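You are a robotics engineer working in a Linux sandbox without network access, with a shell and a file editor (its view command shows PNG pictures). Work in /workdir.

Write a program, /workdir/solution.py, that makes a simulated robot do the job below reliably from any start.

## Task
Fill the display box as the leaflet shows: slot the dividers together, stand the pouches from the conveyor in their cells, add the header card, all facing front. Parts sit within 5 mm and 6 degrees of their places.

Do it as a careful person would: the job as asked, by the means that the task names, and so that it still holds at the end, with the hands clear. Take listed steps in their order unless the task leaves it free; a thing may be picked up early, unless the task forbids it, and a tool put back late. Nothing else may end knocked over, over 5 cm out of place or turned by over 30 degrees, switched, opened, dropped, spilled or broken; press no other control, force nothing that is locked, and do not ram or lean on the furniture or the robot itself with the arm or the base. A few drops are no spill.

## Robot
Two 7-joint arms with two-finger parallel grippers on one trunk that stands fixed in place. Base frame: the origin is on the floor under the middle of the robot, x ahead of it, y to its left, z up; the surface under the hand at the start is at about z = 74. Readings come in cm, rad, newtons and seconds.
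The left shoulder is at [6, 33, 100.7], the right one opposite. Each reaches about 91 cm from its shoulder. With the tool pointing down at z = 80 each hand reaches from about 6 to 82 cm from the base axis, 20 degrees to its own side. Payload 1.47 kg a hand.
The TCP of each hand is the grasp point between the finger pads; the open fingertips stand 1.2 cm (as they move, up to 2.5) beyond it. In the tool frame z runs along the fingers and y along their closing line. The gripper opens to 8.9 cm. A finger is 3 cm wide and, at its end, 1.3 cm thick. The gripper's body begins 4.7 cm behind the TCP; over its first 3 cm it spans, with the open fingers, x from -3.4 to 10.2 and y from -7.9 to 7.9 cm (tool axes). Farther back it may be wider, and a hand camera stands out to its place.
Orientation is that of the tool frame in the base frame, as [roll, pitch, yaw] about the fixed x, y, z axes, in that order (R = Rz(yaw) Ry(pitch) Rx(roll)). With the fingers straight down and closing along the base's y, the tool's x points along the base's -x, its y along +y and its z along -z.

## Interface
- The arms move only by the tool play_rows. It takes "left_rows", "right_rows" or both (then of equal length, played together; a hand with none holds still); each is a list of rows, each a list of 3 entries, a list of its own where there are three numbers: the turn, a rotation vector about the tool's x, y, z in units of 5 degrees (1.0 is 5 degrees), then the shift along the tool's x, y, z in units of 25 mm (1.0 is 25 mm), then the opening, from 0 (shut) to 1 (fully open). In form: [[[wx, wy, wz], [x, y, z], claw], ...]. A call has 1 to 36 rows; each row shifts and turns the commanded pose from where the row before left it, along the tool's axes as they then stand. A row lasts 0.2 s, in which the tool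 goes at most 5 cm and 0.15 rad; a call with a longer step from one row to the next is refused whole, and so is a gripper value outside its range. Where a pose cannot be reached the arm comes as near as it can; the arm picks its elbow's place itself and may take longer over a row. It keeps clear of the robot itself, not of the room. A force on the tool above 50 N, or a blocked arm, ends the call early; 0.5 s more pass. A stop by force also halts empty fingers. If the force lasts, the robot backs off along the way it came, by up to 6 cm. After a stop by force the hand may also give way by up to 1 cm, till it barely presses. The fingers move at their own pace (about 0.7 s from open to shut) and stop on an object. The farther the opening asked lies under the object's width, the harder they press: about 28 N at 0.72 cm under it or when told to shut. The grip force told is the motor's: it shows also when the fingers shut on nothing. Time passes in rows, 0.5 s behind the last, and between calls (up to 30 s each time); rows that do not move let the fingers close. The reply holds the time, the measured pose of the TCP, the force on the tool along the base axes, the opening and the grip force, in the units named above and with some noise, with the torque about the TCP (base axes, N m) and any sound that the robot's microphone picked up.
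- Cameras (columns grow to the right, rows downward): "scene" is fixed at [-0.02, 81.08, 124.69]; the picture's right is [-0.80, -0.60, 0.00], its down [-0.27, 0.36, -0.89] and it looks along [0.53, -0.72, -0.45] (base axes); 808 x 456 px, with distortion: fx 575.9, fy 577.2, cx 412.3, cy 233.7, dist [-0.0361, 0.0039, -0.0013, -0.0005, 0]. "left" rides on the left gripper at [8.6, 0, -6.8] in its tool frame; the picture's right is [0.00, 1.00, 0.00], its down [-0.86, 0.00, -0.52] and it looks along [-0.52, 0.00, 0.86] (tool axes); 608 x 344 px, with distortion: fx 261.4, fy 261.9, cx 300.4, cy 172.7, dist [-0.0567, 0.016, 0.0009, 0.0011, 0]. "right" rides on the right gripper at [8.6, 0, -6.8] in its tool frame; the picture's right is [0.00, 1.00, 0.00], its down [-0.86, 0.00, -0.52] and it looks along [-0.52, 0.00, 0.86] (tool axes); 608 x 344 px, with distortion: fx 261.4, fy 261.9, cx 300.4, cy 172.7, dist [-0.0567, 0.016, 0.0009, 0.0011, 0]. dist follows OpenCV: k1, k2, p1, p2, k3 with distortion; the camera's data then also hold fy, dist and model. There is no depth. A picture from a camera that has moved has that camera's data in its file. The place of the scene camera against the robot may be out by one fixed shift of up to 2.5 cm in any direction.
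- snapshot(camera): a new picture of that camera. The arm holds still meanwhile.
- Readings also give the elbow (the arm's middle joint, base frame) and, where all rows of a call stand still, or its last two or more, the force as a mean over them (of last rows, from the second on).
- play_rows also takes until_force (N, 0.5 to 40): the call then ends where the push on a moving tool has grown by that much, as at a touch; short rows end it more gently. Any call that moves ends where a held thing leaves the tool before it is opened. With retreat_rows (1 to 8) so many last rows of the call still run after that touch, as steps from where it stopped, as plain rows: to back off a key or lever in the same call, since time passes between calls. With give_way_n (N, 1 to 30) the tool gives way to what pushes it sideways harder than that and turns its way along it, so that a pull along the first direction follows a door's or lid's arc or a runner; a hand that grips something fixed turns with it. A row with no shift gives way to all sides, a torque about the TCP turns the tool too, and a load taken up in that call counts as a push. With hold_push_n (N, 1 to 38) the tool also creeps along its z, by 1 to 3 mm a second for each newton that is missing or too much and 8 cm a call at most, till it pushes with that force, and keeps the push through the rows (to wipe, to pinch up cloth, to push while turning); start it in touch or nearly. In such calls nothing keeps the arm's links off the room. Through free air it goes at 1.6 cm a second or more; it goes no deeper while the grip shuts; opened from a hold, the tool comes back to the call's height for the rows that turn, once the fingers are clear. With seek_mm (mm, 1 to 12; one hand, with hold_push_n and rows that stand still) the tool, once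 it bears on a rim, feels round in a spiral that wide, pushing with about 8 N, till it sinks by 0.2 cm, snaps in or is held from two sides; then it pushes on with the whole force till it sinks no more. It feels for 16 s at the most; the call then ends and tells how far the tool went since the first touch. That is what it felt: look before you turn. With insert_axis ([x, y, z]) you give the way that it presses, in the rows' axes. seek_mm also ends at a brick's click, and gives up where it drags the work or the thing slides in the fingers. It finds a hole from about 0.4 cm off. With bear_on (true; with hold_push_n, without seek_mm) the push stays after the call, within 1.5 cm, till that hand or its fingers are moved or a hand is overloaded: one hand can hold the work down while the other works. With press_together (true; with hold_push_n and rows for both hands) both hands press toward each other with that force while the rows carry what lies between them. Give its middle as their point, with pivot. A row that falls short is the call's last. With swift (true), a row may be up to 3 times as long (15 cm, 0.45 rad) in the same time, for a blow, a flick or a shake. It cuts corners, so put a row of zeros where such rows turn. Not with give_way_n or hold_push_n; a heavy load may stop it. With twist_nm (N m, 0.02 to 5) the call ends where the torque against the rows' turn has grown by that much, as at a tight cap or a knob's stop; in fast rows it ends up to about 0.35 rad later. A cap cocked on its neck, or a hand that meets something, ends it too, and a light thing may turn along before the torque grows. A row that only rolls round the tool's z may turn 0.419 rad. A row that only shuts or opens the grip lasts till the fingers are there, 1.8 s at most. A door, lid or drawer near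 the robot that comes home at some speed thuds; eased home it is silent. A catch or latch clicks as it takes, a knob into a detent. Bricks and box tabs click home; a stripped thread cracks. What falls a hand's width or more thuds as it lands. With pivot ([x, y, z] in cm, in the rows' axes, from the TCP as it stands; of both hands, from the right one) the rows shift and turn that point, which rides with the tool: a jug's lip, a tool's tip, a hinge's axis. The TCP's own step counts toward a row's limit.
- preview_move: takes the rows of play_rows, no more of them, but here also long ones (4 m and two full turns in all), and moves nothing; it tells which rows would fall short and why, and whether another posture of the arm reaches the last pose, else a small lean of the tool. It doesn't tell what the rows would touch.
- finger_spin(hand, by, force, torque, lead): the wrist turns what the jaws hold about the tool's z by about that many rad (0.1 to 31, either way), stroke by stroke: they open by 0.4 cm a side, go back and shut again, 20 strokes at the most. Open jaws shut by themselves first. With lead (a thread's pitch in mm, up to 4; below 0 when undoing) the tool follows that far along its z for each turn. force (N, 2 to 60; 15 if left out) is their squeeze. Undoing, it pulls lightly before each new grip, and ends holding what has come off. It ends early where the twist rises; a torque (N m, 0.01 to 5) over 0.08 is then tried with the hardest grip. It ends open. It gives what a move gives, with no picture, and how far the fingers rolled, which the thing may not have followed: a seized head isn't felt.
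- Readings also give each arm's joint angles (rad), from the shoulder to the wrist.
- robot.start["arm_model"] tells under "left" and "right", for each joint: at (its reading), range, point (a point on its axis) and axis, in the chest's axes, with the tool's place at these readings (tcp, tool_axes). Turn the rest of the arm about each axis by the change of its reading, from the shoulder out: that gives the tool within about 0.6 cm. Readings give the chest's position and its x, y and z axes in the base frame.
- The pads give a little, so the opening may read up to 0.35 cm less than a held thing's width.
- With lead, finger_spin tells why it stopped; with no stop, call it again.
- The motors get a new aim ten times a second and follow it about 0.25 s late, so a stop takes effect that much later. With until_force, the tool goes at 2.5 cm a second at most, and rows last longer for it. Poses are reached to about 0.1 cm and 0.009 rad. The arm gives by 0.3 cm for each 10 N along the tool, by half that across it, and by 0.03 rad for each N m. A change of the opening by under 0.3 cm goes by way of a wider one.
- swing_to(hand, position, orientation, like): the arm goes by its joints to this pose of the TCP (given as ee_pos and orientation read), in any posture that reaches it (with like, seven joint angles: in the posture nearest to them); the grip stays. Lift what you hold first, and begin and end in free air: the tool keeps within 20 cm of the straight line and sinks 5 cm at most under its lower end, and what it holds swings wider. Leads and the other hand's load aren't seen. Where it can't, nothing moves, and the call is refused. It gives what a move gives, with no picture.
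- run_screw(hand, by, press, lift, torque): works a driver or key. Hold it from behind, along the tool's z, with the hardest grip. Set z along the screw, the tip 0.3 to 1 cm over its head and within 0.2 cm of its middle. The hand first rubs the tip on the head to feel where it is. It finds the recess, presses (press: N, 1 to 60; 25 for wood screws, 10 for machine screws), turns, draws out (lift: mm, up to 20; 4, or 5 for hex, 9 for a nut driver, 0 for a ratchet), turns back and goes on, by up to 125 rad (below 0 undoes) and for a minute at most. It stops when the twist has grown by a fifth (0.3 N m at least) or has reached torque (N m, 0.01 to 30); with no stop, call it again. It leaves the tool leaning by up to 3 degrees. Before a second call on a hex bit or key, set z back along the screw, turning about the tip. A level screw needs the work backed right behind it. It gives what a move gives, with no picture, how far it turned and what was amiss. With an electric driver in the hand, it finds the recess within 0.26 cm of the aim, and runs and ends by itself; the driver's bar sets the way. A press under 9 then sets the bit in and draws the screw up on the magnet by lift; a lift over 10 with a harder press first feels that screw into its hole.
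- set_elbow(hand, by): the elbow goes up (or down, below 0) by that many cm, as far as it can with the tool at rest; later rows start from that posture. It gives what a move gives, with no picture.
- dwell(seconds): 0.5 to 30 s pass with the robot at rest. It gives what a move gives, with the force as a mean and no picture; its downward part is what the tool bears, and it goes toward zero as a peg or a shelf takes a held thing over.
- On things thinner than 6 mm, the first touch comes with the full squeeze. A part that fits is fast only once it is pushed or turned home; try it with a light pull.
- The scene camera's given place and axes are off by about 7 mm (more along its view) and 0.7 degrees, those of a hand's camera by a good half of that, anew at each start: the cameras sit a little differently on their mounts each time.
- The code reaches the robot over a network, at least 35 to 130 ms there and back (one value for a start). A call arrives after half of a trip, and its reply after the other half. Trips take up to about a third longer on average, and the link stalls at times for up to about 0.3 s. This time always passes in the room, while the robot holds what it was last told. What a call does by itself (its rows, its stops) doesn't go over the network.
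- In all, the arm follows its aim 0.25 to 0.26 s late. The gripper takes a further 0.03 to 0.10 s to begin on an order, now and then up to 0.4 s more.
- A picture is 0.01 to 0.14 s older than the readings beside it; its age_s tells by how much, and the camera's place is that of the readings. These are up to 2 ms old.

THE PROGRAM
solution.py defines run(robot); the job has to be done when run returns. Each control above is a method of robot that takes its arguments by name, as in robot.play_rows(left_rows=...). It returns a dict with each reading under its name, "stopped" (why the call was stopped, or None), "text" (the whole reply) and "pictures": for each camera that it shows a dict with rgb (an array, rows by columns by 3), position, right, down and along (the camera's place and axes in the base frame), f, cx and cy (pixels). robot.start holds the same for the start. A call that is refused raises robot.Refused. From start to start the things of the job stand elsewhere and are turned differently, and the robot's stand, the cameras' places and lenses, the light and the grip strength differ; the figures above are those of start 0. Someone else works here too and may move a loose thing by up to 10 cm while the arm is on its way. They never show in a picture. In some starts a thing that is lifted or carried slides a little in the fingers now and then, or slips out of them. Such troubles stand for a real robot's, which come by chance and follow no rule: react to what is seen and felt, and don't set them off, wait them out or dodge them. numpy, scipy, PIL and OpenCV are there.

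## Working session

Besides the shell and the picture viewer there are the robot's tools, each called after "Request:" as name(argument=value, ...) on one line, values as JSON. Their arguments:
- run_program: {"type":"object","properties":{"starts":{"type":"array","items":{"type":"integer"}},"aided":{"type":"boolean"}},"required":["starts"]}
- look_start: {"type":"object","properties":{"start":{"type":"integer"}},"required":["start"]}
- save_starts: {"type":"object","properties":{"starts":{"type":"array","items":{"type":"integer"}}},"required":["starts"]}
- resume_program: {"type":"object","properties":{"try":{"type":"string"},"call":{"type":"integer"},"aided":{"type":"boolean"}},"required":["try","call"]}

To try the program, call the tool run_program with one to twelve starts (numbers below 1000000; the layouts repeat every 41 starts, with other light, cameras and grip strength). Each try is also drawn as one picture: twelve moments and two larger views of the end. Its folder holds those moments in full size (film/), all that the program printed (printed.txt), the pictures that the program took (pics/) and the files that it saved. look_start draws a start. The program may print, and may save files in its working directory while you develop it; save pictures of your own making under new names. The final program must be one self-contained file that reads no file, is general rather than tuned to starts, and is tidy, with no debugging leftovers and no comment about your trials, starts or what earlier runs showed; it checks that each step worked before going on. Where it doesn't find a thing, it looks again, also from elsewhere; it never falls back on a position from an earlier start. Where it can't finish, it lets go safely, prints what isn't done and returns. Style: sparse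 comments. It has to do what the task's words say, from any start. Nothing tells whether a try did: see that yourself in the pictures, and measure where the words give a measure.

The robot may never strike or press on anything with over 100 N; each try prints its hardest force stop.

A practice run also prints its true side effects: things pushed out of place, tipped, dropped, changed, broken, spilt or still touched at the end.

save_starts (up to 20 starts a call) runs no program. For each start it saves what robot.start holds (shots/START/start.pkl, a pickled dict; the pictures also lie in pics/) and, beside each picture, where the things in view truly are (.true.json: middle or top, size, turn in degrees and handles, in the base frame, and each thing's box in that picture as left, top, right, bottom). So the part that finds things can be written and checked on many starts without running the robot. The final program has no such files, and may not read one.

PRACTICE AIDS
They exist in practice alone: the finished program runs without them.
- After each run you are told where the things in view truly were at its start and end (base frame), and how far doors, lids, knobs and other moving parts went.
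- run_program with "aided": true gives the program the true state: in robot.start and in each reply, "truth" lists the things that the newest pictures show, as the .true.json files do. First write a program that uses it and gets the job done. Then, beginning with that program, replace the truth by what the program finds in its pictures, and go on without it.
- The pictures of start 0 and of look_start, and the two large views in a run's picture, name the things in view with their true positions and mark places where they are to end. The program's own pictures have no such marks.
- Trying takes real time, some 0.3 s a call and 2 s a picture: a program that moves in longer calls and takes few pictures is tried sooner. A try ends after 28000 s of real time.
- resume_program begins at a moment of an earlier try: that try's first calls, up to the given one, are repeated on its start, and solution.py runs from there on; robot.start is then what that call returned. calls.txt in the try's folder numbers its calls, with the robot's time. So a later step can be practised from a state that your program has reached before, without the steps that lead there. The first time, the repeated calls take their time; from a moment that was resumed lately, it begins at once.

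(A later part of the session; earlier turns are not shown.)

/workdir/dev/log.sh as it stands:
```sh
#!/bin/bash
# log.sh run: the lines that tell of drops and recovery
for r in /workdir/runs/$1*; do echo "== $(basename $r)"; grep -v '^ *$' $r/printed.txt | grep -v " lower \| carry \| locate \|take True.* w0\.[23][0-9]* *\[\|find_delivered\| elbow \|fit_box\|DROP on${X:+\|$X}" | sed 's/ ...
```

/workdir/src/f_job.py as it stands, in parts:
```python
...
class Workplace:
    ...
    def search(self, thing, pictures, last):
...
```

Request:
run_program(starts=[24,25,26,27,28,29,30,31], aided=true)

```text
start 24: the program ran to its end; ended at 512 s after 259 calls; force stops 0; side effects: none; picture: runs/021_start24/film.png
truly, at the start (base frame, cm): long divider strip middle [31.5, 30.5, 77.5], turned -90.0 degrees; short divider strip middle [34.0, -27.0, 77.6], turned -90.0 degrees; long divider strip middle [37.0, 30.5, 77.5], turned -90.0 degrees; short divider strip middle [40.0, -27.0, 77.6], turned -90.0 degrees; header card middle [42.9, 30.5, 83.8], turned -90.0 degrees; mini pouch middle [56.0, 39.3, 85.5], turned -62.0 degrees; mini pouch middle [54.3, 29.2, 85.5], turned -66.0 degrees; mini pouch middle [51.7, 18.5, 85.5], turned -22.0 degrees; mini pouch middle [54.0, 8.6, 85.5], turned -94.0 degrees; mini pouch middle [51.8, -0.9, 85.5], turned -142.0 degrees; mini pouch middle [54.8, -9.6, 85.5], turned -98.0 degrees; mini pouch middle [54.7, -24.7, 85.5], turned -175.0 degrees; mini pouch middle [55.2, -33.5, 85.5], turned 137.0 degrees; mini pouch middle [58.8, -44.5, 85.5], turned 143.0 degrees; display box middle [37.4, 0.0, 77.7], turned -90.0 degrees; display leaflet middle [77.4, -5.0, 96.3], turned -90.0 degrees
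truly, at the end (base frame, cm): long divider strip middle [39.5, -0.2, 77.1], turned -90.0 degrees; short divider strip middle [37.2, 3.8, 77.2], turned 180.0 degrees; long divider strip middle [34.8, -0.2, 77.1], turned -90.0 degrees; short divider strip middle [37.1, -4.1, 77.2], turned 180.0 degrees; header card middle [42.9, 30.5, 83.8], turned -90.0 degrees; mini pouch middle [56.0, 39.3, 85.5], turned -62.0 degrees; mini pouch middle [54.3, 29.2, 85.5], turned -66.0 degrees; mini pouch middle [51.7, 18.5, 85.5], turned -22.0 degrees; mini pouch middle [54.0, 8.6, 85.5], turned -94.0 degrees; mini pouch middle [51.8, -0.9, 85.5], turned -142.0 degrees; mini pouch middle [54.8, -9.6, 85.5], turned -98.0 degrees; mini pouch middle [54.7, -24.7, 85.5], turned -175.0 degrees; mini pouch middle [55.2, -33.5, 85.5], turned 137.0 degrees; mini pouch middle [58.8, -44.5, 85.5], turned 143.0 degrees

start 25: the program ran to its end; ended at 302 s after 160 calls; force stops 0; side effects: none; picture: runs/021_start25/film.png
truly, at the start (base frame, cm): long divider strip middle [31.5, 40.5, 77.5], turned -90.0 degrees; short divider strip middle [34.0, -17.0, 77.6], turned -90.0 degrees; long divider strip middle [37.0, 40.5, 77.5], turned -90.0 degrees; short divider strip middle [40.0, -17.0, 77.6], turned -90.0 degrees; header card middle [42.9, 40.5, 83.8], turned -90.0 degrees; mini pouch middle [55.3, 47.4, 85.5], turned -98.0 degrees; mini pouch middle [55.6, 37.6, 85.5], turned 114.0 degrees; mini pouch middle [55.7, 27.8, 85.5], turned -84.0 degrees; mini pouch middle [54.9, 18.0, 85.5], turned -98.0 degrees; mini pouch middle [56.9, 8.1, 85.5], turned -91.0 degrees; mini pouch middle [54.5, -1.5, 85.5], turned -97.0 degrees; mini pouch middle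 [56.4, -11.8, 85.5], turned 163.0 degrees; mini pouch middle [54.9, -19.4, 85.5], turned -169.0 degrees; mini pouch middle [55.8, -28.9, 85.5], turned 57.0 degrees; display box middle [37.4, 10.0, 77.7], turned -90.0 degrees; display leaflet middle [77.4, 5.0, 96.3], turned -90.0 degrees
truly, at the end (base frame, cm): long divider strip middle [39.3, 9.8, 77.1], turned -90.0 degrees; short divider strip middle [37.0, 13.8, 77.1], turned 0.0 degrees; long divider strip middle [34.6, 9.9, 77.1], turned -90.0 degrees; short divider strip middle [37.0, 5.9, 77.1], turned 0.0 degrees; header card middle [43.1, 40.5, 83.8], turned -90.0 degrees; mini pouch middle [55.3, 47.4, 85.5], turned -98.0 degrees; mini pouch middle [55.6, 37.6, 85.5], turned 114.0 degrees; mini pouch middle [55.7, 27.8, 85.5], turned -84.0 degrees; mini pouch middle [54.9, 18.0, 85.5], turned -98.0 degrees; mini pouch middle [56.9, 8.1, 85.5], turned -91.0 degrees; mini pouch middle [54.5, -1.5, 85.5], turned -97.0 degrees; mini pouch middle [56.4, -11.8, 85.5], turned 163.0 degrees; mini pouch middle [54.9, -19.4, 85.5], turned -169.0 degrees; mini pouch middle [55.8, -28.9, 85.5], turned 57.0 degrees

start 26: the program ran to its end; ended at 496 s after 244 calls; force stops 0; side effects: none; picture: runs/021_start26/film.png
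truly, at the start (base frame, cm): long divider strip middle [46.5, 35.5, 77.5], turned -90.0 degrees; short divider strip middle [49.0, -22.0, 77.6], turned -90.0 degrees; long divider strip middle [52.0, 35.5, 77.5], turned -90.0 degrees; short divider strip middle [55.0, -22.0, 77.6], turned -90.0 degrees; header card middle [57.9, 35.5, 83.8], turned -90.0 degrees; mini pouch middle [70.0, 43.5, 85.5], turned -98.0 degrees; mini pouch middle [70.0, 33.5, 85.5], turned -91.0 degrees; mini pouch middle [68.4, 23.9, 85.5], turned -138.0 degrees; mini pouch middle [69.0, 12.5, 85.5], turned 4.0 degrees; mini pouch middle [71.2, 3.1, 85.5], turned -27.0 degrees; mini pouch middle [71.1, -5.1, 85.5], turned 39.0 degrees; mini pouch middle [69.4, -16.8, 85.5], turned -88.0 degrees; mini pouch middle [70.2, -27.5, 85.5], turned -88.0 degrees; mini pouch middle [70.4, -36.5, 85.5], turned -96.0 degrees; display box middle [52.4, 5.0, 77.7], turned -90.0 degrees
truly, at the end (base frame, cm): long divider strip middle [54.6, 4.9, 77.1], turned -90.0 degrees; short divider strip middle [52.1, 8.9, 77.2], turned -180.0 degrees; long divider strip middle [49.9, 4.9, 77.1], turned -90.0 degrees; short divider strip middle [52.3, 0.9, 77.1], turned -180.0 degrees; header card middle [58.0, 35.5, 83.8], turned -90.0 degrees; mini pouch middle [70.0, 43.5, 85.5], turned -98.0 degrees; mini pouch middle [70.0, 33.5, 85.5], turned -91.0 degrees; mini pouch middle [68.4, 23.9, 85.5], turned -138.0 degrees; mini pouch middle [69.0, 12.5, 85.5], turned 4.0 degrees; mini pouch middle [71.2, 3.1, 85.5], turned -27.0 degrees; mini pouch middle [71.1, -5.1, 85.5], turned 39.0 degrees; mini pouch middle [69.4, -16.8, 85.5], turned -88.0 degrees; mini pouch middle [70.2, -27.5, 85.5], turned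 -88.0 degrees; mini pouch middle [70.4, -36.5, 85.5], turned -96.0 degrees

start 27: the program ran to its end; ended at 343 s after 171 calls; force stops 0; side effects: none; picture: runs/021_start27/film.png
truly, at the start (base frame, cm): long divider strip middle [36.5, 30.5, 77.5], turned -90.0 degrees; short divider strip middle [39.0, -27.0, 77.6], turned -90.0 degrees; long divider strip middle [42.0, 30.5, 77.5], turned -90.0 degrees; short divider strip middle [45.0, -27.0, 77.6], turned -90.0 degrees; header card middle [47.9, 30.5, 83.8], turned -90.0 degrees; mini pouch middle [60.1, 39.6, 85.5], turned -96.0 degrees; mini pouch middle [61.4, 30.1, 85.5], turned -11.0 degrees; mini pouch middle [61.3, 17.9, 85.5], turned 38.0 degrees; mini pouch middle [59.4, 7.9, 85.5], turned -92.0 degrees; mini pouch middle [59.1, -2.7, 85.5], turned -86.0 degrees; mini pouch middle [60.6, -11.7, 85.5], turned -98.0 degrees; mini pouch middle [60.0, -21.5, 85.5], turned -90.0 degrees; mini pouch middle [60.1, -33.5, 85.5], turned -84.0 degrees; mini pouch middle [61.5, -47.1, 85.5], turned -139.0 degrees; display box middle [42.4, 0.0, 77.7], turned -90.0 degrees; display leaflet middle [82.4, -5.0, 96.3], turned -90.0 degrees
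truly, at the end (base frame, cm): long divider strip middle [44.5, 0.0, 77.2], turned -90.0 degrees; short divider strip middle [41.8, 3.3, 80.9], turned -19.0 degrees; long divider strip middle [39.8, 0.0, 77.2], turned -90.0 degrees; short divider strip middle [42.2, -4.0, 77.2], turned 0.0 degrees; header card middle [47.9, 30.5, 83.8], turned -90.0 degrees; mini pouch middle [60.1, 39.6, 85.5], turned -96.0 degrees; mini pouch middle [61.4, 30.1, 85.5], turned -11.0 degrees; mini pouch middle [61.3, 17.9, 85.5], turned 38.0 degrees; mini pouch middle [59.4, 7.9, 85.5], turned -92.0 degrees; mini pouch middle [59.1, -2.7, 85.5], turned -86.0 degrees; mini pouch middle [60.6, -11.7, 85.5], turned -98.0 degrees; mini pouch middle [60.0, -21.5, 85.5], turned -90.0 degrees; mini pouch middle [60.1, -33.5, 85.5], turned -84.0 degrees; mini pouch middle [61.5, -47.1, 85.5], turned -139.0 degrees

start 28: the program ran to its end; ended at 431 s after 198 calls; force stops 0; side effects: none; picture: runs/021_start28/film.png
truly, at the start (base frame, cm): long divider strip middle [46.5, 40.5, 77.5], turned -90.0 degrees; short divider strip middle [49.0, -17.0, 77.6], turned -90.0 degrees; long divider strip middle [52.0, 40.5, 77.5], turned -90.0 degrees; short divider strip middle [55.0, -17.0, 77.6], turned -90.0 degrees; header card middle [57.9, 40.5, 83.8], turned -90.0 degrees; mini pouch middle [69.5, 50.9, 85.5], turned 118.0 degrees; mini pouch middle [68.2, 38.5, 85.5], turned -121.0 degrees; mini pouch middle [69.6, 29.0, 85.5], turned -86.0 degrees; mini pouch middle [70.2, 19.6, 85.5], turned -88.0 degrees; mini pouch middle [70.6, 9.2, 85.5], turned -88.0 degrees; mini pouch middle [68.7, -0.1, 85.5], turned 12.0 degrees; mini pouch middle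 [69.5, -10.9, 85.5], turned -96.0 degrees; mini pouch middle [70.8, -25.3, 85.5], turned -57.0 degrees; mini pouch middle [68.6, -33.4, 85.5], turned -20.0 degrees; display box middle [52.4, 10.0, 77.7], turned -90.0 degrees
truly, at the end (base frame, cm): long divider strip middle [54.3, 9.9, 77.2], turned -90.0 degrees; short divider strip middle [52.0, 13.9, 77.1], turned 180.0 degrees; long divider strip middle [49.6, 9.9, 77.1], turned -90.0 degrees; short divider strip middle [51.2, 3.4, 80.1], turned 178.0 degrees; header card middle [57.9, 40.5, 83.8], turned -90.0 degrees; mini pouch middle [69.5, 50.9, 85.5], turned 118.0 degrees; mini pouch middle [68.2, 38.5, 85.5], turned -121.0 degrees; mini pouch middle [69.6, 29.0, 85.5], turned -86.0 degrees; mini pouch middle [70.2, 19.6, 85.5], turned -88.0 degrees; mini pouch middle [70.6, 9.2, 85.5], turned -88.0 degrees; mini pouch middle [68.7, -0.1, 85.5], turned 12.0 degrees; mini pouch middle [69.5, -10.9, 85.5], turned -96.0 degrees; mini pouch middle [70.8, -25.3, 85.5], turned -57.0 degrees; mini pouch middle [68.6, -33.4, 85.5], turned -20.0 degrees; nut pouch middle [28.7, -92.5, 92.8], turned -87.0 degrees

start 29: the program ran to its end; ended at 725 s after 421 calls; force stops 1, the hardest at 50 N; side effects: none; picture: runs/021_start29/film.png
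truly, at the start (base frame, cm): long divider strip middle [41.5, 25.5, 77.5], turned -90.0 degrees; short divider strip middle [44.0, -32.0, 77.6], turned -90.0 degrees; long divider strip middle [47.0, 25.5, 77.5], turned -90.0 degrees; short divider strip middle [50.0, -32.0, 77.6], turned -90.0 degrees; header card middle [52.9, 25.5, 83.8], turned -90.0 degrees; mini pouch middle [65.4, 33.8, 85.5], turned -99.0 degrees; mini pouch middle [65.0, 23.5, 85.5], turned -91.0 degrees; mini pouch middle [64.3, 14.5, 85.5], turned -84.0 degrees; mini pouch middle [65.7, 3.0, 85.5], turned -91.0 degrees; mini pouch middle [65.9, -7.1, 85.5], turned 2.0 degrees; mini pouch middle [66.3, -14.6, 85.5], turned 105.0 degrees; mini pouch middle [64.7, -25.9, 85.5], turned -94.0 degrees; mini pouch middle [66.1, -38.4, 85.5], turned -62.0 degrees; mini pouch middle [65.8, -49.7, 85.5], turned -128.0 degrees; display box middle [47.4, -5.0, 77.7], turned -90.0 degrees
truly, at the end (base frame, cm): long divider strip middle [53.4, -9.1, 77.9], turned -91.0 degrees; short divider strip middle [50.9, -13.7, 77.3], turned -91.0 degrees; long divider strip middle [48.7, -8.9, 77.9], turned -91.0 degrees; short divider strip middle [53.0, -32.7, 75.6], turned -90.0 degrees; header card middle [53.0, 25.5, 83.8], turned -90.0 degrees; mini pouch middle [65.4, 33.8, 85.5], turned -99.0 degrees; mini pouch middle [65.0, 23.5, 85.5], turned -91.0 degrees; mini pouch middle [64.3, 14.5, 85.5], turned -84.0 degrees; mini pouch middle [65.7, 3.0, 85.5], turned -91.0 degrees; mini pouch middle [65.9, -7.1, 85.5], turned 2.0 degrees; mini pouch middle [66.3, -14.6, 85.5], turned 105.0 degrees; mini pouch middle [64.7, -25.9, 85.5], turned -94.0 degrees; mini pouch middle [65.8, -49.7,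 85.5], turned -128.0 degrees; display box middle [51.4, -8.8, 78.5], turned -91.0 degrees

start 30: the program ran to its end; ended at 441 s after 205 calls; force stops 0; side effects: none; picture: runs/021_start30/film.png
truly, at the start (base frame, cm): long divider strip middle [46.5, 25.5, 77.5], turned -90.0 degrees; short divider strip middle [49.0, -32.0, 77.6], turned -90.0 degrees; long divider strip middle [52.0, 25.5, 77.5], turned -90.0 degrees; short divider strip middle [55.0, -32.0, 77.6], turned -90.0 degrees; header card middle [57.9, 25.5, 83.8], turned -90.0 degrees; mini pouch middle [70.3, 34.2, 85.5], turned -96.0 degrees; mini pouch middle [70.0, 23.0, 85.5], turned -94.0 degrees; mini pouch middle [70.0, 13.5, 85.5], turned -84.0 degrees; mini pouch middle [68.3, 3.4, 85.5], turned 86.0 degrees; mini pouch middle [70.3, -6.8, 85.5], turned -86.0 degrees; mini pouch middle [68.3, -17.5, 85.5], turned 53.0 degrees; mini pouch middle [69.1, -27.3, 85.5], turned -89.0 degrees; mini pouch middle [70.7, -36.3, 85.5], turned -85.0 degrees; mini pouch middle [70.0, -46.5, 85.5], turned -93.0 degrees; display box middle [52.4, -5.0, 77.7], turned -90.0 degrees
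truly, at the end (base frame, cm): long divider strip middle [54.5, -4.9, 77.1], turned -90.0 degrees; short divider strip middle [52.2, -1.0, 77.2], turned -180.0 degrees; long divider strip middle [49.8, -4.9, 77.1], turned -90.0 degrees; short divider strip middle [52.2, -8.9, 77.2], turned 0.0 degrees; header card middle [58.1, 25.5, 83.8], turned -90.0 degrees; mini pouch middle [70.3, 34.2, 85.5], turned -96.0 degrees; mini pouch middle [70.0, 23.0, 85.5], turned -94.0 degrees; mini pouch middle [70.0, 13.5, 85.5], turned -84.0 degrees; mini pouch middle [68.3, 3.4, 85.5], turned 86.0 degrees; mini pouch middle [70.3, -6.8, 85.5], turned -86.0 degrees; mini pouch middle [68.3, -17.5, 85.5], turned 53.0 degrees; mini pouch middle [69.1, -27.3, 85.5], turned -89.0 degrees; mini pouch middle [70.7, -36.3, 85.5], turned -85.0 degrees; mini pouch middle [70.0, -46.5, 85.5], turned -93.0 degrees

start 31: the program ran to its end; ended at 391 s after 166 calls; force stops 0; side effects: none; picture: runs/021_start31/film.png
truly, at the start (base frame, cm): long divider strip middle [41.5, 30.5, 77.5], turned -90.0 degrees; short divider strip middle [44.0, -27.0, 77.6], turned -90.0 degrees; long divider strip middle [47.0, 30.5, 77.5], turned -90.0 degrees; short divider strip middle [50.0, -27.0, 77.6], turned -90.0 degrees; header card middle [52.9, 30.5, 83.8], turned -90.0 degrees; mini pouch middle [66.7, 37.9, 85.5], turned -6.0 degrees; mini pouch middle [64.7, 29.9, 85.5], turned -101.0 degrees; mini pouch middle [65.1, 19.9, 85.5], turned -89.0 degrees; mini pouch middle [61.3, 7.8, 85.5], turned 121.0 degrees; mini pouch middle [65.0, -1.5, 85.5], turned -87.0 degrees; mini pouch middle [64.7, -10.9, 85.5], turned -102.0 degrees; mini pouch middle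 [64.3, -20.2, 85.5], turned -97.0 degrees; mini pouch middle [65.0, -29.4, 85.5], turned -81.0 degrees; mini pouch middle [65.7, -44.1, 85.5], turned -131.0 degrees; display box middle [47.4, 0.0, 77.7], turned -90.0 degrees
truly, at the end (base frame, cm): long divider strip middle [49.4, 0.2, 77.2], turned -90.0 degrees; short divider strip middle [45.9, -6.1, 80.1], turned -151.0 degrees; long divider strip middle [44.6, 0.1, 77.1], turned -90.0 degrees; short divider strip middle [50.1, -19.6, 77.4], turned -90.0 degrees; header card middle [53.1, 30.5, 83.8], turned -90.0 degrees; mini pouch middle [66.7, 37.9, 85.5], turned -6.0 degrees; mini pouch middle [64.7, 29.9, 85.5], turned -101.0 degrees; mini pouch middle [65.1, 19.9, 85.5], turned -89.0 degrees; mini pouch middle [61.3, 7.8, 85.5], turned 121.0 degrees; mini pouch middle [65.0, -1.5, 85.5], turned -87.0 degrees; mini pouch middle [64.7, -10.9, 85.5], turned -102.0 degrees; mini pouch middle [64.3, -20.2, 85.5], turned -97.0 degrees; mini pouch middle [65.0, -29.4, 85.5], turned -81.0 degrees; mini pouch middle [65.7, -44.1, 85.5], turned -131.0 degrees
```

```bash
cd /workdir; X="has_lost\|FITTED long\|confirm" N=22 W=150 dev/log.sh 021_start2[4-8] ; X="has_lost\|FITTED long\|confirm" N=20 W=150 dev/log.sh 021_start3
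```

```text
== 021_start24
p29 play right FAIL None want [30.31 25.67 91.93 337.17 -20.56 -0. ] off [1.97 -7.73 -7.17 -31.31 37.69 0.85] spare 16.9 roll 30/83 bend 69/45
p29 travel NO right [32.28 17.94 84.76 305.86 17.13 0.85] -> [30.31 25.67 91.93 337.17 -20.56 -0. ]
p29 play right FAIL None want [31.51 23.02 92.58 367.34 -24.89 -0. ] off [0.87 -5.05 -7.78 -61.51 42.03 0.8 ] spare 16.9 roll 30/83 bend 70/45
p29 play right FAIL None want [31.51 23.02 92.58 367.34 -24.89 -0. ] off [0.87 -5.06 -7.81 -61.51 42.03 0.8 ] spare 16.9 roll 30/83 bend 70/45
p29 play right FAIL None want [31.51 23.02 92.58 367.34 -24.89 -0. ] off [0.87 -5.06 -7.81 -61.51 42.03 0.8 ] spare 16.9 roll 30/83 bend 70/45
p29 travel NO right [32.38 17.96 84.77 305.84 17.13 0.8 ] -> [31.51 23.02 92.58 367.34 -24.89 -0. ]
p29 play right FAIL None want [33.34 24.44 92.38 371.2 -20.69 0. ] off [-0.96 -6.49 -7.61 -65.36 37.82 0.8 ] spare 16.9 roll 30/83 bend 70/45
p29 play right FAIL None want [33.34 24.44 92.38 371.2 -20.69 0. ] off [-0.96 -6.48 -7.61 -65.36 37.82 0.8 ] spare 16.9 roll 30/83 bend 70/45
p29 play right FAIL None want [33.34 24.44 92.38 371.2 -20.69 0. ] off [-0.96 -6.48 -7.61 -65.36 37.82 0.8 ] spare 16.9 roll 30/83 bend 70/45
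p29 travel NO right [32.38 17.96 84.77 305.84 17.13 0.8 ] -> [33.34 24.44 92.38 371.2 -20.69 -0. ]
p38 search 121 [-0.7 -20.9 1.9] t4 | 118 [-1. -20.6 2.9] t1 TRUE ['[-1.2 -20.2 3.5] y-90 T7']
p40 pin_down True short [-1.2 -20.3 3.3] y-91 t6 ERR [-0.05 -0.14 -0.21] dy-1 T7
p42 FITTED short [-0. 3.9 3.1] y180 t0 ERR [-0.06 0.03 -0.1 ] dy-0 T1
p47 search 373 [-0.4 -22.4 2.6] t89 | 373 [-0.4 -22.3 2.4] t87 TRUE ['[-0.3 -22.4 2.7] y-124 T90']
p49 pin_down True short [-0.3 -22.4 2.8] y-124 t92 ERR [0.01 -0.03 0.14] dy0 T90
p49 relay_plan ((6.2), 'right', (5.5), 0, ([-5., -25., 9.]))
p50 take True right [236. 1. -1.] short [-0.4 -22.4 2.8] y-124 t91 ERR [-0.03 0.08 -0.01] dy-0 T90 w5.49 
p52 check_hold short [-5.1 -24.8 9.3] y-174 t63 ERR [-0.04 -0.03 0.04] dy0 T63
p54 FITTED short [0.1 -4. 3.1] y180 t0 ERR [0.16 0.13 -0.1 ] dy-0 T1
p54 recheck_pouches 
Not in place: header card, teal pouch, teal pouch, teal pouch, yellow pouch, yellow pouch, yellow pouch, red pouch, red pouch, red pouch
p54 END cpu 122
== 021_start25
p28 FITTED short [-0. 4. 3.1] y-0 t0 ERR [0.04 0.03 0. ] dy-0 T0
p33 search 133 [-1. -15.8 3. ] t2 | 129 [-1.1 -15.8 2.8] t2 TRUE ['[-1.1 -15.8 2.8] y1 T0']
p35 pin_down True short [-1.1 -15.9 2.7] y1 t1 ERR [-0.01 -0.11 -0.05] dy-0 T0
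p37 FITTED short [-0. -4. 3.1] y-0 t0 ERR [-0.09 0.13 0. ] dy-0 T0
p37 recheck_pouches 
Not in place: header card, teal pouch, teal pouch, teal pouch, yellow pouch, yellow pouch, yellow pouch, red pouch, red pouch, red pouch
p37 END cpu 78
== 021_start26
p36 travel NO left [50.66 -8.97 87.29 19.2 -18.11 -0.09] -> [49.69 -14.86 88.25 34.14 -16.98 -0. ]
p36 play left FAIL None want [52.01 -20.6 89.97 -8.23 -22.85 0. ] off [-1.24 11.65 -2.57 27.43 4.74 -0.09] spare 13.1 roll -74/-99 bend 93/50
p36 play left FAIL None want [52.01 -20.6 89.97 -8.23 -22.85 0. ] off [-1.23 11.53 -2.58 26.97 4.74 -0.09] spare 13.1 roll -74/-100 bend 92/49
p36 play left FAIL None want [52.01 -20.6 89.97 -8.23 -22.85 0. ] off [-1.19 11.52 -2.56 26.96 4.86 0.47] spare 13.3 roll -74/-100 bend 92/49
p36 travel NO left [50.82 -9.08 87.41 18.73 -17.99 0.47] -> [52.01 -20.6 89.97 -8.23 -22.85 -0. ]
p36 play left FAIL None want [52.37 -14.62 90.32 0.21 -19.61 0. ] off [-1.43 5.49 -2.82 18.1 1.73 0.36] spare 13.1 roll -75/-101 bend 93/49
p36 play left FAIL None want [52.37 -14.62 90.32 0.21 -19.61 0. ] off [-1.37 5.44 -2.73 18.04 1.62 0.36] spare 13.1 roll -75/-101 bend 92/49
p36 play left FAIL None want [52.37 -14.62 90.32 0.21 -19.61 0. ] off [-1.28 5.37 -2.72 17.52 1.56 0.36] spare 13.0 roll -76/-101 bend 92/49
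p36 travel NO left [51.09 -9.25 87.6 17.74 -18.05 0.36] -> [52.37 -14.62 90.32 0.21 -19.61 -0. ]
p36 play left FAIL None want [45.46 -12.18 91.22 18.85 -27.72 0. ] off [5.46 2.85 -3.5 -1.1 9.33 0.47] spare 13.1 roll -75/-101 bend 93/49
p36 play left FAIL None want [45.46 -12.18 91.22 18.85 -27.72 0. ] off [5.35 2.85 -3.41 -1.1 9.33 0.47] spare 13.2 roll -75/-101 bend 93/49
p36 play left FAIL None want [45.46 -12.18 91.22 18.85 -27.72 0. ] off [5.26 2.86 -3.39 -1.06 9.33 0.36] spare 13.2 roll -75/-100 bend 93/49
p36 travel NO left [50.72 -9.32 87.83 17.79 -18.39 0.36] -> [45.46 -12.18 91.22 18.85 -27.72 -0. ]
p41 search 328 [-1.1 -24.6 1.8] t109 | 327 [-1. -24.6 1.8] t112 TRUE ['[-1. -24.6 2.2] y-90 T63']
p43 pin_down True short [-0.9 -24.5 2.2] y90 t64 ERR [0.04 0.09 -0.01] dy-180 T63
p43 relay_plan ((7.5), 'right', (5.5), 0, ([-4., -21., 11.]))
p44 take True right [270. -0. 27.] short [-0.9 -24.5 2.3] y90 t63 ERR [0.06 0.14 0.1 ] dy-180 T63 w5.5 
p46 check_hold short [-4. -20.6 10.4] y-30 t38 ERR [0.08 0.01 -0.07] dy180 T38
p48 FITTED short [0.1 -4. 3.1] y0 t0 ERR [-0.03 0.2 0. ] dy-180 T0
p48 recheck_pouches 
Not in place: header card, teal pouch, teal pouch, teal pouch, yellow pouch, yellow pouch, yellow pouch, red pouch, red pouch, red pouch
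p48 END cpu 107
== 021_start27
p29 search 0 [-6.1 0.7 4.2] t12 | 0 [-0.7 4.3 3.3] t21 TRUE ['[-0.5 3.2 7. ] y-19 T19']
p33 search 3 [18.2 32. 6. ] t92 | 3 [13. 30.1 9.5] t140 TRUE ['[-0.5 3.2 7. ] y-19 T19']
p41 search 3 [20.4 39.7 7. ] t81 | 2 [19.6 34.9 9.2] t12 TRUE ['[-0.5 3.2 7. ] y-19 T19']
p41 STUCK a short divider is not in sight short [0. 3.9 3.1] y-0 t0 ERR [0.46 0.76 -3.9 ] dy19 T19
p45 FITTED short [-0. -3.9 3.1] y-0 t0 ERR [-0.04 0.06 -0.1 ] dy-0 T1
Not in place: header card, teal pouch, teal pouch, teal pouch, yellow pouch, yellow pouch, yellow pouch, red pouch, red pouch, red pouch
p45 END cpu 95
== 021_start28
p35 search 89 [-0.6 -20.3 2.7] t5 | 88 [-0.7 -20.2 3.3] t6 TRUE ['[-0.8 -20.4 3.5] y-91 T7']
p37 pin_down True short [-0.8 -20.3 3.4] y89 t7 ERR [-0.04 0.1 -0.12] dy180 T7
p39 FITTED short [0. 4. 3.1] y-0 t0 ERR [-0.08 0.11 0. ] dy180 T0
p44 search 3 [19.9 6.5 6.7] t61 | 2 [20. 11.7 8.6] t99 TRUE ['[-0.7 -6.6 6.1] y178 T90']
p48 search 3 [19.6 -9.5 7.7] t81 | 2 [22.4 -20.8 9.9] t24 TRUE ['[-0.7 -6.6 6.1] y178 T90']
p56 search 0 [18.6 -14.3 2.8] t90 | 0 [20.3 26.4 0.5] t90 TRUE ['[-0.7 -6.6 6.1] y178 T90']
p56 STUCK a short divider is not in sight short [0. -4. 3.1] y-180 t0 ERR [0.7 2.66 -3. ] dy2 T90
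Not in place: header card, teal pouch, teal pouch, teal pouch, yellow pouch, yellow pouch, yellow pouch, red pouch, red pouch, red pouch
p56 END cpu 112
== 021_start30
p29 search 318 [-1.2 -18.9 2.7] t95 | 317 [-1.3 -18.8 3.3] t94 TRUE ['[-1.5 -18.9 4.5] y-89 T90']
p31 pin_down True short [-1.5 -18.9 4.5] y91 t90 ERR [0.03 0.01 -0.03] dy-180 T90
p31 relay_plan ((6.1), 'right', (5.5), 0, ([-3., -25., 11.]))
p32 take True right [271. -15. 0.] short [-1.5 -18.9 4.5] y91 t90 ERR [-0.05 0. -0.13] dy-180 T91 w5.51 
p34 check_hold short [-3.4 -25.2 10.6] y-40 t38 ERR [0.04 0.05 -0.05] dy-180 T38
p36 FITTED short [0. 4. 3.1] y0 t0 ERR [0.02 0.12 -0.1 ] dy-180 T0
p41 search 194 [-14.2 -64.8 2.6] t28 | 192 [-13.6 -64.3 3. ] t29 TRUE ['[2.6 -26.4 3.6] y-90 T4']
p43 pin_down False short [-16.5 -71.1 1.7] y150 t39 ERR [-19.05 -44.67 -1.88] dy-120 T4
p45 pin_down False short [-14.4 -71.5 3.3] y-72 t11 ERR [-16.89 -45.08 -0.29] dy18 T4
p49 search 321 [2.7 -26.3 3.6] t5 | 317 [2.6 -26.4 3.5] t2 TRUE ['[2.6 -26.4 3.6] y-90 T4']
p51 pin_down True short [2.6 -26.5 3.6] y90 t4 ERR [-0. -0.05 -0.05] dy-180 T4
p53 FITTED short [0.1 -4. 3.1] y-180 t0 ERR [0.01 -0.01 -0.1 ] dy-180 T1
p53 recheck_pouches 
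Not in place: header card, teal pouch, teal pouch, teal pouch, yellow pouch, yellow pouch, yellow pouch, red pouch, red pouch, red pouch
p53 END cpu 114
== 021_start31
p35 search 8 [-1.2 -6.5 6.1] t79 | 4 [-3.9 -6.3 1.3] t90 TRUE ['[-1.1 -6.4 6.1] y-151 T90']
p39 search 2 [19.3 -34. 9.3] t13 | 1 [20.6 -25.5 7. ] t60 TRUE ['[-1.1 -6.4 6.1] y-151 T90']
p47 search 0 [19.2 -24.6 2.8] t90 | 0 [20.2 -28. 0.1] t90 TRUE ['[-1.1 -6.4 6.1] y-151 T90']
p47 STUCK a short divider is not in sight short [-0. -4.2 10.2] y-150 t0 ERR [1.04 2.17 4.13] dy1 T90
p49 relay_plan None
p49 shove True short [3. -19.5 3.5] y-90 t0 ERR [-0.14 0.16 0.15] dy0 T6
p51 pin_down True short [3.1 -19.5 3.5] y89 t6 ERR [0. 0.13 0.11] dy179 T6
p51 relay_plan None
p51 shove False short [3.1 -19.5 3.5] y89 t6 ERR [0. 0.13 0.11] dy179 T6
p51 STUCK a short divider can't be reached short [3.1 -19.5 3.5] y89 t6 ERR [0. 0.13 0.11] dy179 T6
Not in place: header card, teal pouch, teal pouch, teal pouch, yellow pouch, yellow pouch, yellow pouch, red pouch, red pouch, red pouch
p51 END cpu 124
```

```bash
cd /workdir; f(){ grep -v '^ *$' runs/$1/printed.txt | grep -v "find_delivered" | sed 's/doubt.*\] \[/[/; s/ \[[0-9.]*s\]$//; s/  */ /g; s/ divider at//; s/\[ /[/g' | cut -c1-175; }; f 021_start24 | grep -n "" | sed -n '17,32p'; echo; f 021_start26 | awk '/FITTED short/{c++} c==1' | head -16; echo; f 021_start29 | sed -n '15,62p'
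```

```text
17: 201.7 c87 p29 take True right [270. 45. 1.] long [-0.2 30.4 3.6] y-90 t1 ERR [-0.1 -0.07 -0.05] dy0 T1 w0.27 
18: 204.8 c89 p29 play right FAIL None want [31.13 26.66 95.22 252.27 26.35 15.93] off [1.52 -2.02 -2.62 4.44 4.48 -3.48] spare 17.6 roll -27/39 bend 49/29
19: 206.7 c91 p29 play right FAIL None want [31.13 26.66 95.22 252.27 26.35 15.93] off [1.42 -1.97 -1.22 4.45 4.54 -3.49] spare 17.4 roll -26/38 bend 50/31
20: 206.7 c91 p29 carry False long [-3. 35.9 14.9] y-100 t19 ERR [-0.07 -0.02 -0.02] dy-0 T19 w0.27
21: 214.2 c93 p29 carry True long [-0.3 30.5 6.5] y-90 t2 ERR [-0.02 -0.04 -0.06] dy-0 T2 w0.27
22: 221.4 c98 p29 put_aside [-0.01 15.08 9.03]
23: 224.1 c99 p29 elbow {'hand': 'right', 'by': 30} [27.98, -31.39, 120.77]
24: 230.2 c100 p29 play right FAIL None want [35.02 25.35 88.18 357.81 -23.36 -0. ] off [-2.79 -7.4 -3.39 -51.99 40.43 0.74] spare 17.0 roll 29/83 bend 71/45
25: 231.2 c101 p29 elbow {'hand': 'right', 'by': 30} [34.69, -30.09, 107.72]
26: 231.9 c102 p29 play right FAIL None want [35.02 25.35 88.18 357.81 -23.36 0. ] off [-2.78 -7.41 -3.41 -51.95 40.49 0.85] spare 16.9 roll 30/83 bend 70/45
27: 232.8 c103 p29 elbow {'hand': 'right', 'by': 30} [34.7, -30.19, 108.01]
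28: 233.6 c104 p29 play right FAIL None want [35.02 25.35 88.18 357.81 -23.36 0. ] off [-2.74 -7.41 -3.42 -51.95 40.49 0.85] spare 16.9 roll 30/83 bend 69/45
29: 233.6 c104 p29 travel NO right [32.28 17.94 84.76 305.86 17.13 0.85] -> [35.02 25.35 88.18 357.81 -23.36 -0. ]
30: 234.4 c105 p29 elbow {'hand': 'right', 'by': 30} [34.7, -30.19, 108.01]
31: 235.2 c106 p29 play right FAIL None want [32.64 29.02 89.98 365.05 -27.01 -0. ] off [-0.36 -11.08 -5.22 -59.19 44.14 0.85] spare 16.9 roll 30/83 bend 69/45
32: 236.1 c107 p29 elbow {'hand': 'right', 'by': 30} [34.7, -30.19, 108.01]

 340.5 c149 p36 FITTED short [-0. 4. 3.1] y-180 t0 ERR [0.13 0.13 -0.1 ] dy0 T0
 342.6 c150 p36 elbow {'hand': 'left', 'by': 30} [22.24, 33.71, 125.45]
 344.4 c151 p36 play left FAIL None want [50.34 -15.13 87.77 24.92 -23.82 0. ] off [0.3 6.13 -0.51 -5.54 5.83 0.09] spare 13.2 roll -73/-99 bend 92/49
 345.3 c152 p36 elbow {'hand': 'left', 'by': 30} [33.83, 29.71, 110.49]
 346.1 c153 p36 play left FAIL None want [50.34 -15.13 87.77 24.92 -23.82 0. ] off [0.32 6.16 -0.48 -5.72 5.72 -0.09] spare 13.2 roll -74/-99 bend 92/49
 346.9 c154 p36 elbow {'hand': 'left', 'by': 30} [34.12, 30.28, 110.39]
 347.7 c155 p36 play left FAIL None want [50.34 -15.13 87.77 24.92 -23.82 0. ] off [0.32 6.16 -0.48 -5.72 5.72 -0.09] spare 13.2 roll -74/-99 bend 92/49
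 347.7 c155 p36 travel NO left [50.66 -8.97 87.29 19.2 -18.11 -0.09] -> [50.34 -15.13 87.77 24.92 -23.82 -0. ]
 348.6 c156 p36 elbow {'hand': 'left', 'by': 30} [34.12, 30.28, 110.39]
 349.4 c157 p36 play left FAIL None want [49.69 -14.86 88.25 34.14 -16.98 -0. ] off [0.97 5.89 -0.96 -14.94 -1.13 -0.09] spare 13.2 roll -74/-99 bend 92/49
 350.2 c158 p36 elbow {'hand': 'left', 'by': 30} [34.12, 30.28, 110.39]
 351.0 c159 p36 play left FAIL None want [49.69 -14.86 88.25 34.14 -16.98 -0. ] off [0.97 5.89 -0.96 -14.94 -1.13 -0.09] spare 13.2 roll -74/-99 bend 92/49
 351.9 c160 p36 elbow {'hand': 'left', 'by': 30} [34.12, 30.28, 110.39]
 352.6 c161 p36 play left FAIL None want [49.69 -14.86 88.25 34.14 -16.98 -0. ] off [0.97 5.89 -0.96 -14.94 -1.13 -0.09] spare 13.2 roll -74/-99 bend 92/49
 352.6 c161 p36 travel NO left [50.66 -8.97 87.29 19.2 -18.11 -0.09] -> [49.69 -14.86 88.25 34.14 -16.98 -0. ]
 353.5 c162 p36 elbow {'hand': 'left', 'by': 30} [34.12, 30.28, 110.39]

 186.9 c82 p24 lower 3.66 F[-0.4 0.2 1.8] long [-2.3 0.1 6.8] y-90 t0 ERR [0.05 -4.44 0.26] dy0 T17 w0.26
 195.3 c90 p25 lower 3.64 F[0.3 0.7 -0.2] long [-2.3 -0.1 6.7] y-90 t0 ERR [-0.03 -4.46 0.24] dy-0 T16 w0.29
 203.4 c97 p25 lower 3.67 F[-0.7 1.1 1.1] long [-2.2 0.2 6.8] y-90 t0 ERR [-0.02 -4.41 0.27] dy0 T17 w0.29
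 211.5 c104 p25 lower 3.66 F[-0.6 -0.5 0.9] long [-2.3 -0.2 6.8] y-90 t0 ERR [0.02 -4.46 0.26] dy0 T16 w0.29
 219.7 c111 p25 lower 3.67 F[0. 1.3 1.3] long [-2.1 -0. 6.8] y-90 t0 ERR [-0.01 -4.47 0.27] dy0 T17 w0.29
 227.8 c118 p25 lower 3.65 F[1. -0.2 1.1] long [-2.5 -0. 6.7] y-90 t0 ERR [0.02 -4.48 0.25] dy0 T17 w0.29
 236.7 c126 p25 lower 3.69 F[0.4 0.1 0.2] long [-2.3 0.3 6.8] y-90 t0 ERR [-0.04 -4.43 0.19] dy0 T17 w0.29
 246.7 c135 p25 lower 3.60 F[-0.4 0.8 1.7] long [-2.3 -0.3 6.7] y-90 t1 ERR [0.06 -4.42 0.3 ] dy0 T16 w0.29
 253.6 c138 p25 carry True long [-0.1 30.4 6.8] y-90 t1 ERR [0.02 -4.13 1.44] dy0 T0 w0.34
 260.3 c144 p25 put_aside [-0.14 30.44 12.11]
 265.0 c147 p26 elbow {'hand': 'left', 'by': 30} [-5.67, 32.81, 128.1]
 267.0 c149 p27 search 268 [0.2 34.7 3.4] t5 | 266 [0.3 35.2 3.1] t6 TRUE ['[0. 34.6 3.5] y-90 T0']
 276.5 c153 p29 pin_down True long [-0. 34.6 3.5] y90 t1 ERR [-0.08 0.07 0.05] dy-180 T0
 276.5 c153 p29 locate long [-0. 34.6 3.5] y90 t1 ERR [-0.08 0.07 0.05] dy-180 T0
 287.6 c157 p30 take True left [270. 0. 1.] long [-0.1 34.6 3.5] y90 t1 ERR [-0.09 -0.09 -0.05] dy-180 T1 w0.29 
 293.7 c159 p30 carry True long [-2.3 0.1 10. ] y90 t0 ERR [0. -0.07 -0.06] dy-180 T0 w0.29
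 305.8 c169 p31 lower -0.03 F[-0.8 0.2 0.6] long [-2.3 -0.1 3.1] y90 t0 ERR [-0.01 -0.08 -0.12] dy-180 T0 w0.29
 313.6 c175 p31 lower -0.04 F[0.3 -0.7 1.5] 
 315.0 c176 p31 FITTED long [-2.5 -0. 3.1] y90 t0 ERR [-0.13 0.03 0. ] dy-180 T0
 316.6 c177 p31 elbow {'hand': 'left', 'by': 30} [20.93, 26.07, 125.65]
 322.7 c179 p31 elbow {'hand': 'right', 'by': 30} [-0.19, -34.84, 129.77]
 329.7 c183 p33 locate short [-3.2 -27. 3.5] y-90 t0 ERR [-0.06 0.05 -0.05] dy0 T0
 336.8 c187 p34 take True right [90. -0. 0.] short [-3.2 -27. 3.5] y-90 t0 ERR [0.02 0.05 -0.05] dy0 T0 w0.27 
 338.5 c188 p34 DROP on purpose
 343.9 c190 p34 has_lost SLIP short divider after 7.1 s, moved [2.62 25.85 6.79]
 343.9 c190 p34 carry False short [-0.6 -1.1 10.3] y-60 t0 ERR [-0.26 1. 7.23] dy18 T0 w0.0
 353.6 c196 p36 search 36 [-14.2 -39.4 5.1] t98 | 34 [-14.9 -44.2 3.2] t87 TRUE ['[-0.3 -2.1 3.1] y-78 T0']
 364.2 c200 p38 confirm NO short [-15.2 -45.6 6. ] y93 t86 ERR [-17.97 -18.53 2.38] dy-177 T0 [152.57 0.95]
 364.2 c200 p38 pin_down False short [-15.2 -45.6 6. ] y93 t86 ERR [-17.97 -18.53 2.38] dy-177 T0
 368.5 c201 p38 elbow {'hand': 'right', 'by': 30} [-5.53, -30.43, 127.93]
 373.6 c205 p40 confirm NO short [-13.7 -48.1 0.6] y-41 t24 ERR [-16.56 -21.06 -2.95] dy49 T0 [2044.45 0.1 ]
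 373.6 c205 p40 pin_down False short [-13.7 -48.1 0.6] y-41 t24 ERR [-16.56 -21.06 -2.95] dy49 T0
 386.1 c210 p42 elbow {'hand': 'right', 'by': 30} [2.3, -29.54, 129.79]
 397.1 c214 p44 search 3 [19.9 24.1 10. ] t16 | 0 [22.6 24.8 9.2] t104 TRUE ['[-0.3 -2.1 3.1] y-78 T0']
 431.5 c229 p50 elbow {'hand': 'right', 'by': 30} [-7.11, -37.14, 127.22]
 441.2 c234 p52 search 0 [21. 28.8 2.8] t90 | 0 [20.2 39.3 0.1] t90 TRUE ['[-0.3 -2.1 3.1] y-78 T0']
 441.2 c234 p52 STUCK a short divider is not in sight short [-0.6 -1.1 10.3] y-60 t0 ERR [-0.26 1. 7.23] dy18 T0
 456.3 c236 p52 elbow {'hand': 'right', 'by': 30} [-1.01, -35.47, 129.6]
 462.9 c240 p54 locate short [2.8 -27.1 3.5] y-90 t1 ERR [-0.03 -0.04 -0.05] dy0 T0
 470.9 c244 p55 take True right [270. -10. -0.] short [2.8 -27.1 3.5] y-90 t0 ERR [0. -0.02 -0.05] dy0 T0 w0.3 
 477.2 c246 p55 carry True short [0.1 -3.9 10. ] y0 t0 ERR [0.03 0.04 0.04] dy0 T0 w0.3
 484.5 c253 p56 lower 2.09 F[1.6 -0.5 0.6] short [0.1 -4. 5.1] y-0 t1 ERR [0.45 0.02 -2.07] dy-0 T24 w0.3
 493.8 c261 p57 lower 2.02 F[1.9 0.2 1.5] short [0.2 -3.9 5.1] y0 t0 ERR [0.51 -0.01 -2.15] dy0 T25 w0.34
 503.6 c269 p57 lower 2.10 F[2.9 0.3 0.2] short [0. -4. 5.2] y-0 t0 ERR [0.47 0.01 -2.09] dy-0 T25 w0.26
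 514.3 c278 p57 lower 2.06 F[-0.1 -0.8 1.4] short [0.2 -4. 5.2] y-0 t0 ERR [0.5 -0.01 -2.13] dy-0 T25 w0.34
 525.0 c287 p57 lower 2.06 F[1.9 -1.2 0.5] short [0.1 -3.8 5.2] y0 t1 ERR [0.48 0. -2.1 ] dy0 T25 w0.33
 535.0 c295 p57 lower 2.05 F[1.6 0. 1.7] short [0.2 -4.1 5.2] y-0 t1 ERR [0.52 -0.03 -2.1 ] dy-0 T25 w0.28
 545.6 c304 p57 BOX MOVED [-0.3 0. 0.4 0. 0.8]
```

```bash
cd /workdir; f(){ grep -v '^ *$' runs/$1/printed.txt | grep -v "find_delivered" | sed 's/doubt.*\] \[/[/; s/ \[[0-9.]*s\]$//; s/  */ /g; s/ divider at//; s/\[ /[/g' | cut -c1-175; }; f 021_start24 | sed -n '4,16p'; echo; f 021_start29 | sed -n '9,15p'; python3 - <<'P'
import re,glob,numpy as np
n=0
for f in sorted(glob.glob('runs/0*/printed.txt')):
    prev=''
    for l in open(f):
        m=re.search(r'carry True (\w+) (\w+) at \[(.*?)\] y(\S+) t(\d+) ERR \[(.*?)\] dy(\S+) T(\d+) w(\S+)',l)
        if m and ' take True' in prev and 'STAGED' not in l:
            n+=1; e=np.array(m[6].split(),float)
            if np.abs(e).max()>.35 or abs(int(m[5])-int(m[8]))>2: print(f[5:16],m[1],m[2],e,'t',m[5],'T',m[8],'dy',m[7],'w',m[9])
        if ' elbow ' not in l: prev=l
print(n)
P
```

```text
 46.3 c29 p13 fit_box 0.83 box at [37.02 -0.01 74. ] y-90 t0 ERR [0.02 -0.01 -0. ] dy0 T0 yaw 0.01 [-0.01 -0.22 -0.59 0.2 0.24 -0.34] [0.33 0.18 -0.13 0.14 0.47 -0.18]
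 53.1 c35 p16 confirm NO red pouch at [21.7 -44.6 11.5] y146 t0 ERR [-0.07 -0.15 -0. ] dy3 T0 [446.91 0.97]
 53.1 c35 p16 confirm NO red pouch at [21.7 -44.6 11.5] y146 t0 ERR [-0.07 -0.15 -0. ] dy3 T0 [446.83 0.97]
 86.9 c37 p16 elbow {'hand': 'right', 'by': 30} [0.18, -33.51, 129.88]
 102.0 c45 p19 elbow {'hand': 'left', 'by': 30} [-1.54, 35.84, 129.44]
 126.0 c55 p24 locate long [-5.3 30.5 3.5] y-90 t3 ERR [0.17 0.02 0.05] dy0 T0
 135.8 c60 p25 take True left [90. -0. -1.] long [-5.4 30.6 3.5] y-90 t1 ERR [0. 0.04 -0.05] dy0 T1 w0.32 
 141.9 c62 p25 carry True long [2.4 -0.1 10.1] y-90 t0 ERR [0.05 0.05 -0.01] dy0 T0 w0.29
 152.4 c71 p26 lower 0.06 F[-1. 0.2 1.1] long [2.4 -0.1 3.2] y-90 t0 ERR [-0.01 0.02 0.06] dy-0 T0 w0.29
 160.1 c77 p26 lower -0.04 F[0.7 1.1 0.4] 
 161.2 c78 p26 FITTED long [2.3 -0. 3.1] y-90 t0 ERR [-0.13 0.09 -0. ] dy0 T0
 169.7 c82 p28 locate long [-0.1 30.5 3.5] y-90 t4 ERR [-0.07 -0.06 0.05] dy0 T0
 169.7 c82 p28 relay_plan ((7.6), 'right', 0.3, 0, ([-4., 37., 15.]))

 138.8 c61 p20 lower -0.05 F[-0.6 0.6 0.5] 
 140.1 c62 p20 FITTED long [2.3 0. 3.1] y-90 t0 ERR [-0.09 0.04 0. ] dy0 T0
 155.7 c67 p22 locate long [-0.1 30.5 3.5] y-90 t0 ERR [-0.17 0.06 0.05] dy0 T0
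 165.6 c71 p23 take True left [90. 0. 0.] long [-0. 30.5 3.5] y-90 t0 ERR [-0.03 0.02 -0.05] dy0 T1 w0.31 
 169.8 c73 p23 play left FAIL stopped in row 10 (left hand): the force on the tool passed its limit at 50 N (the readings are from after the stop); the commanded pose is now t
 179.6 c75 p23 carry True long [-2.3 -0.1 10.1] y-90 t0 ERR [0.07 -4.42 0.67] dy0 T12 w0.26
 186.9 c82 p24 lower 3.66 F[-0.4 0.2 1.8] long [-2.3 0.1 6.8] y-90 t0 ERR [0.05 -4.44 0.26] dy0 T17 w0.26
011_start0/ short divider [ 0.06 -0.04  0.36] t 0 T 0 dy 0 w 0.27
013_start4/ red pouch [-0.04 -0.13  0.49] t 0 T 0 dy 0 w 0.23
015_start12 yellow pouch [-0.06  0.04  0.48] t 0 T 0 dy 0 w 0.24
015_start12 red pouch [0.03 0.   0.67] t 0 T 0 dy 0 w 0.25
015_start13 teal pouch [-0.01  0.22  0.59] t 0 T 1 dy 0 w 0.21
016_start6/ red pouch [-0.02  0.05  0.58] t 0 T 0 dy -0 w 0.24
017_start15 long divider [0.02 0.12 0.11] t 38 T 142 dy -0 w 0.3
018_start17 red pouch [-0.04 -0.04  0.66] t 0 T 0 dy 0 w 0.25
018_start21 red pouch [ 0.   -0.05  0.45] t 0 T 1 dy 0 w 0.22
019_start0/ long divider [-0.02 -0.11 -3.13] t 0 T 12 dy -0 w 0.27
019_start0/ red pouch [0.04 0.16 0.33] t 60 T 51 dy -0 w 4.65
020_start16 long divider [-0.15  0.23  6.81] t 0 T 0 dy 0 w 0.4
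020_start16 short divider [-2.32  0.84  1.53] t 1 T 34 dy 175 w 0.8
020_start16 short divider [-0.05  0.   -0.08] t 0 T 3 dy 180 w 0.33
020_start16 short divider [-0.14  0.21 -0.46] t 12 T 11 dy -0 w 0.3
020_start16 red pouch [-0.1  -0.23 -0.36] t 0 T 3 dy 0 w 0.33
020_start18 long divider [-0.58  0.07  1.69] t 20 T 20 dy -0 w 0.27
020_start18 header card [ 0.37 -0.48 -0.57] t 46 T 48 dy -3 w 0.26
020_start19 teal pouch [0.08 0.2  0.52] t 26 T 28 dy 0 w 4.44
020_start19 teal pouch [0.05 0.12 0.44] t 0 T 0 dy -0 w 0.26
266
```

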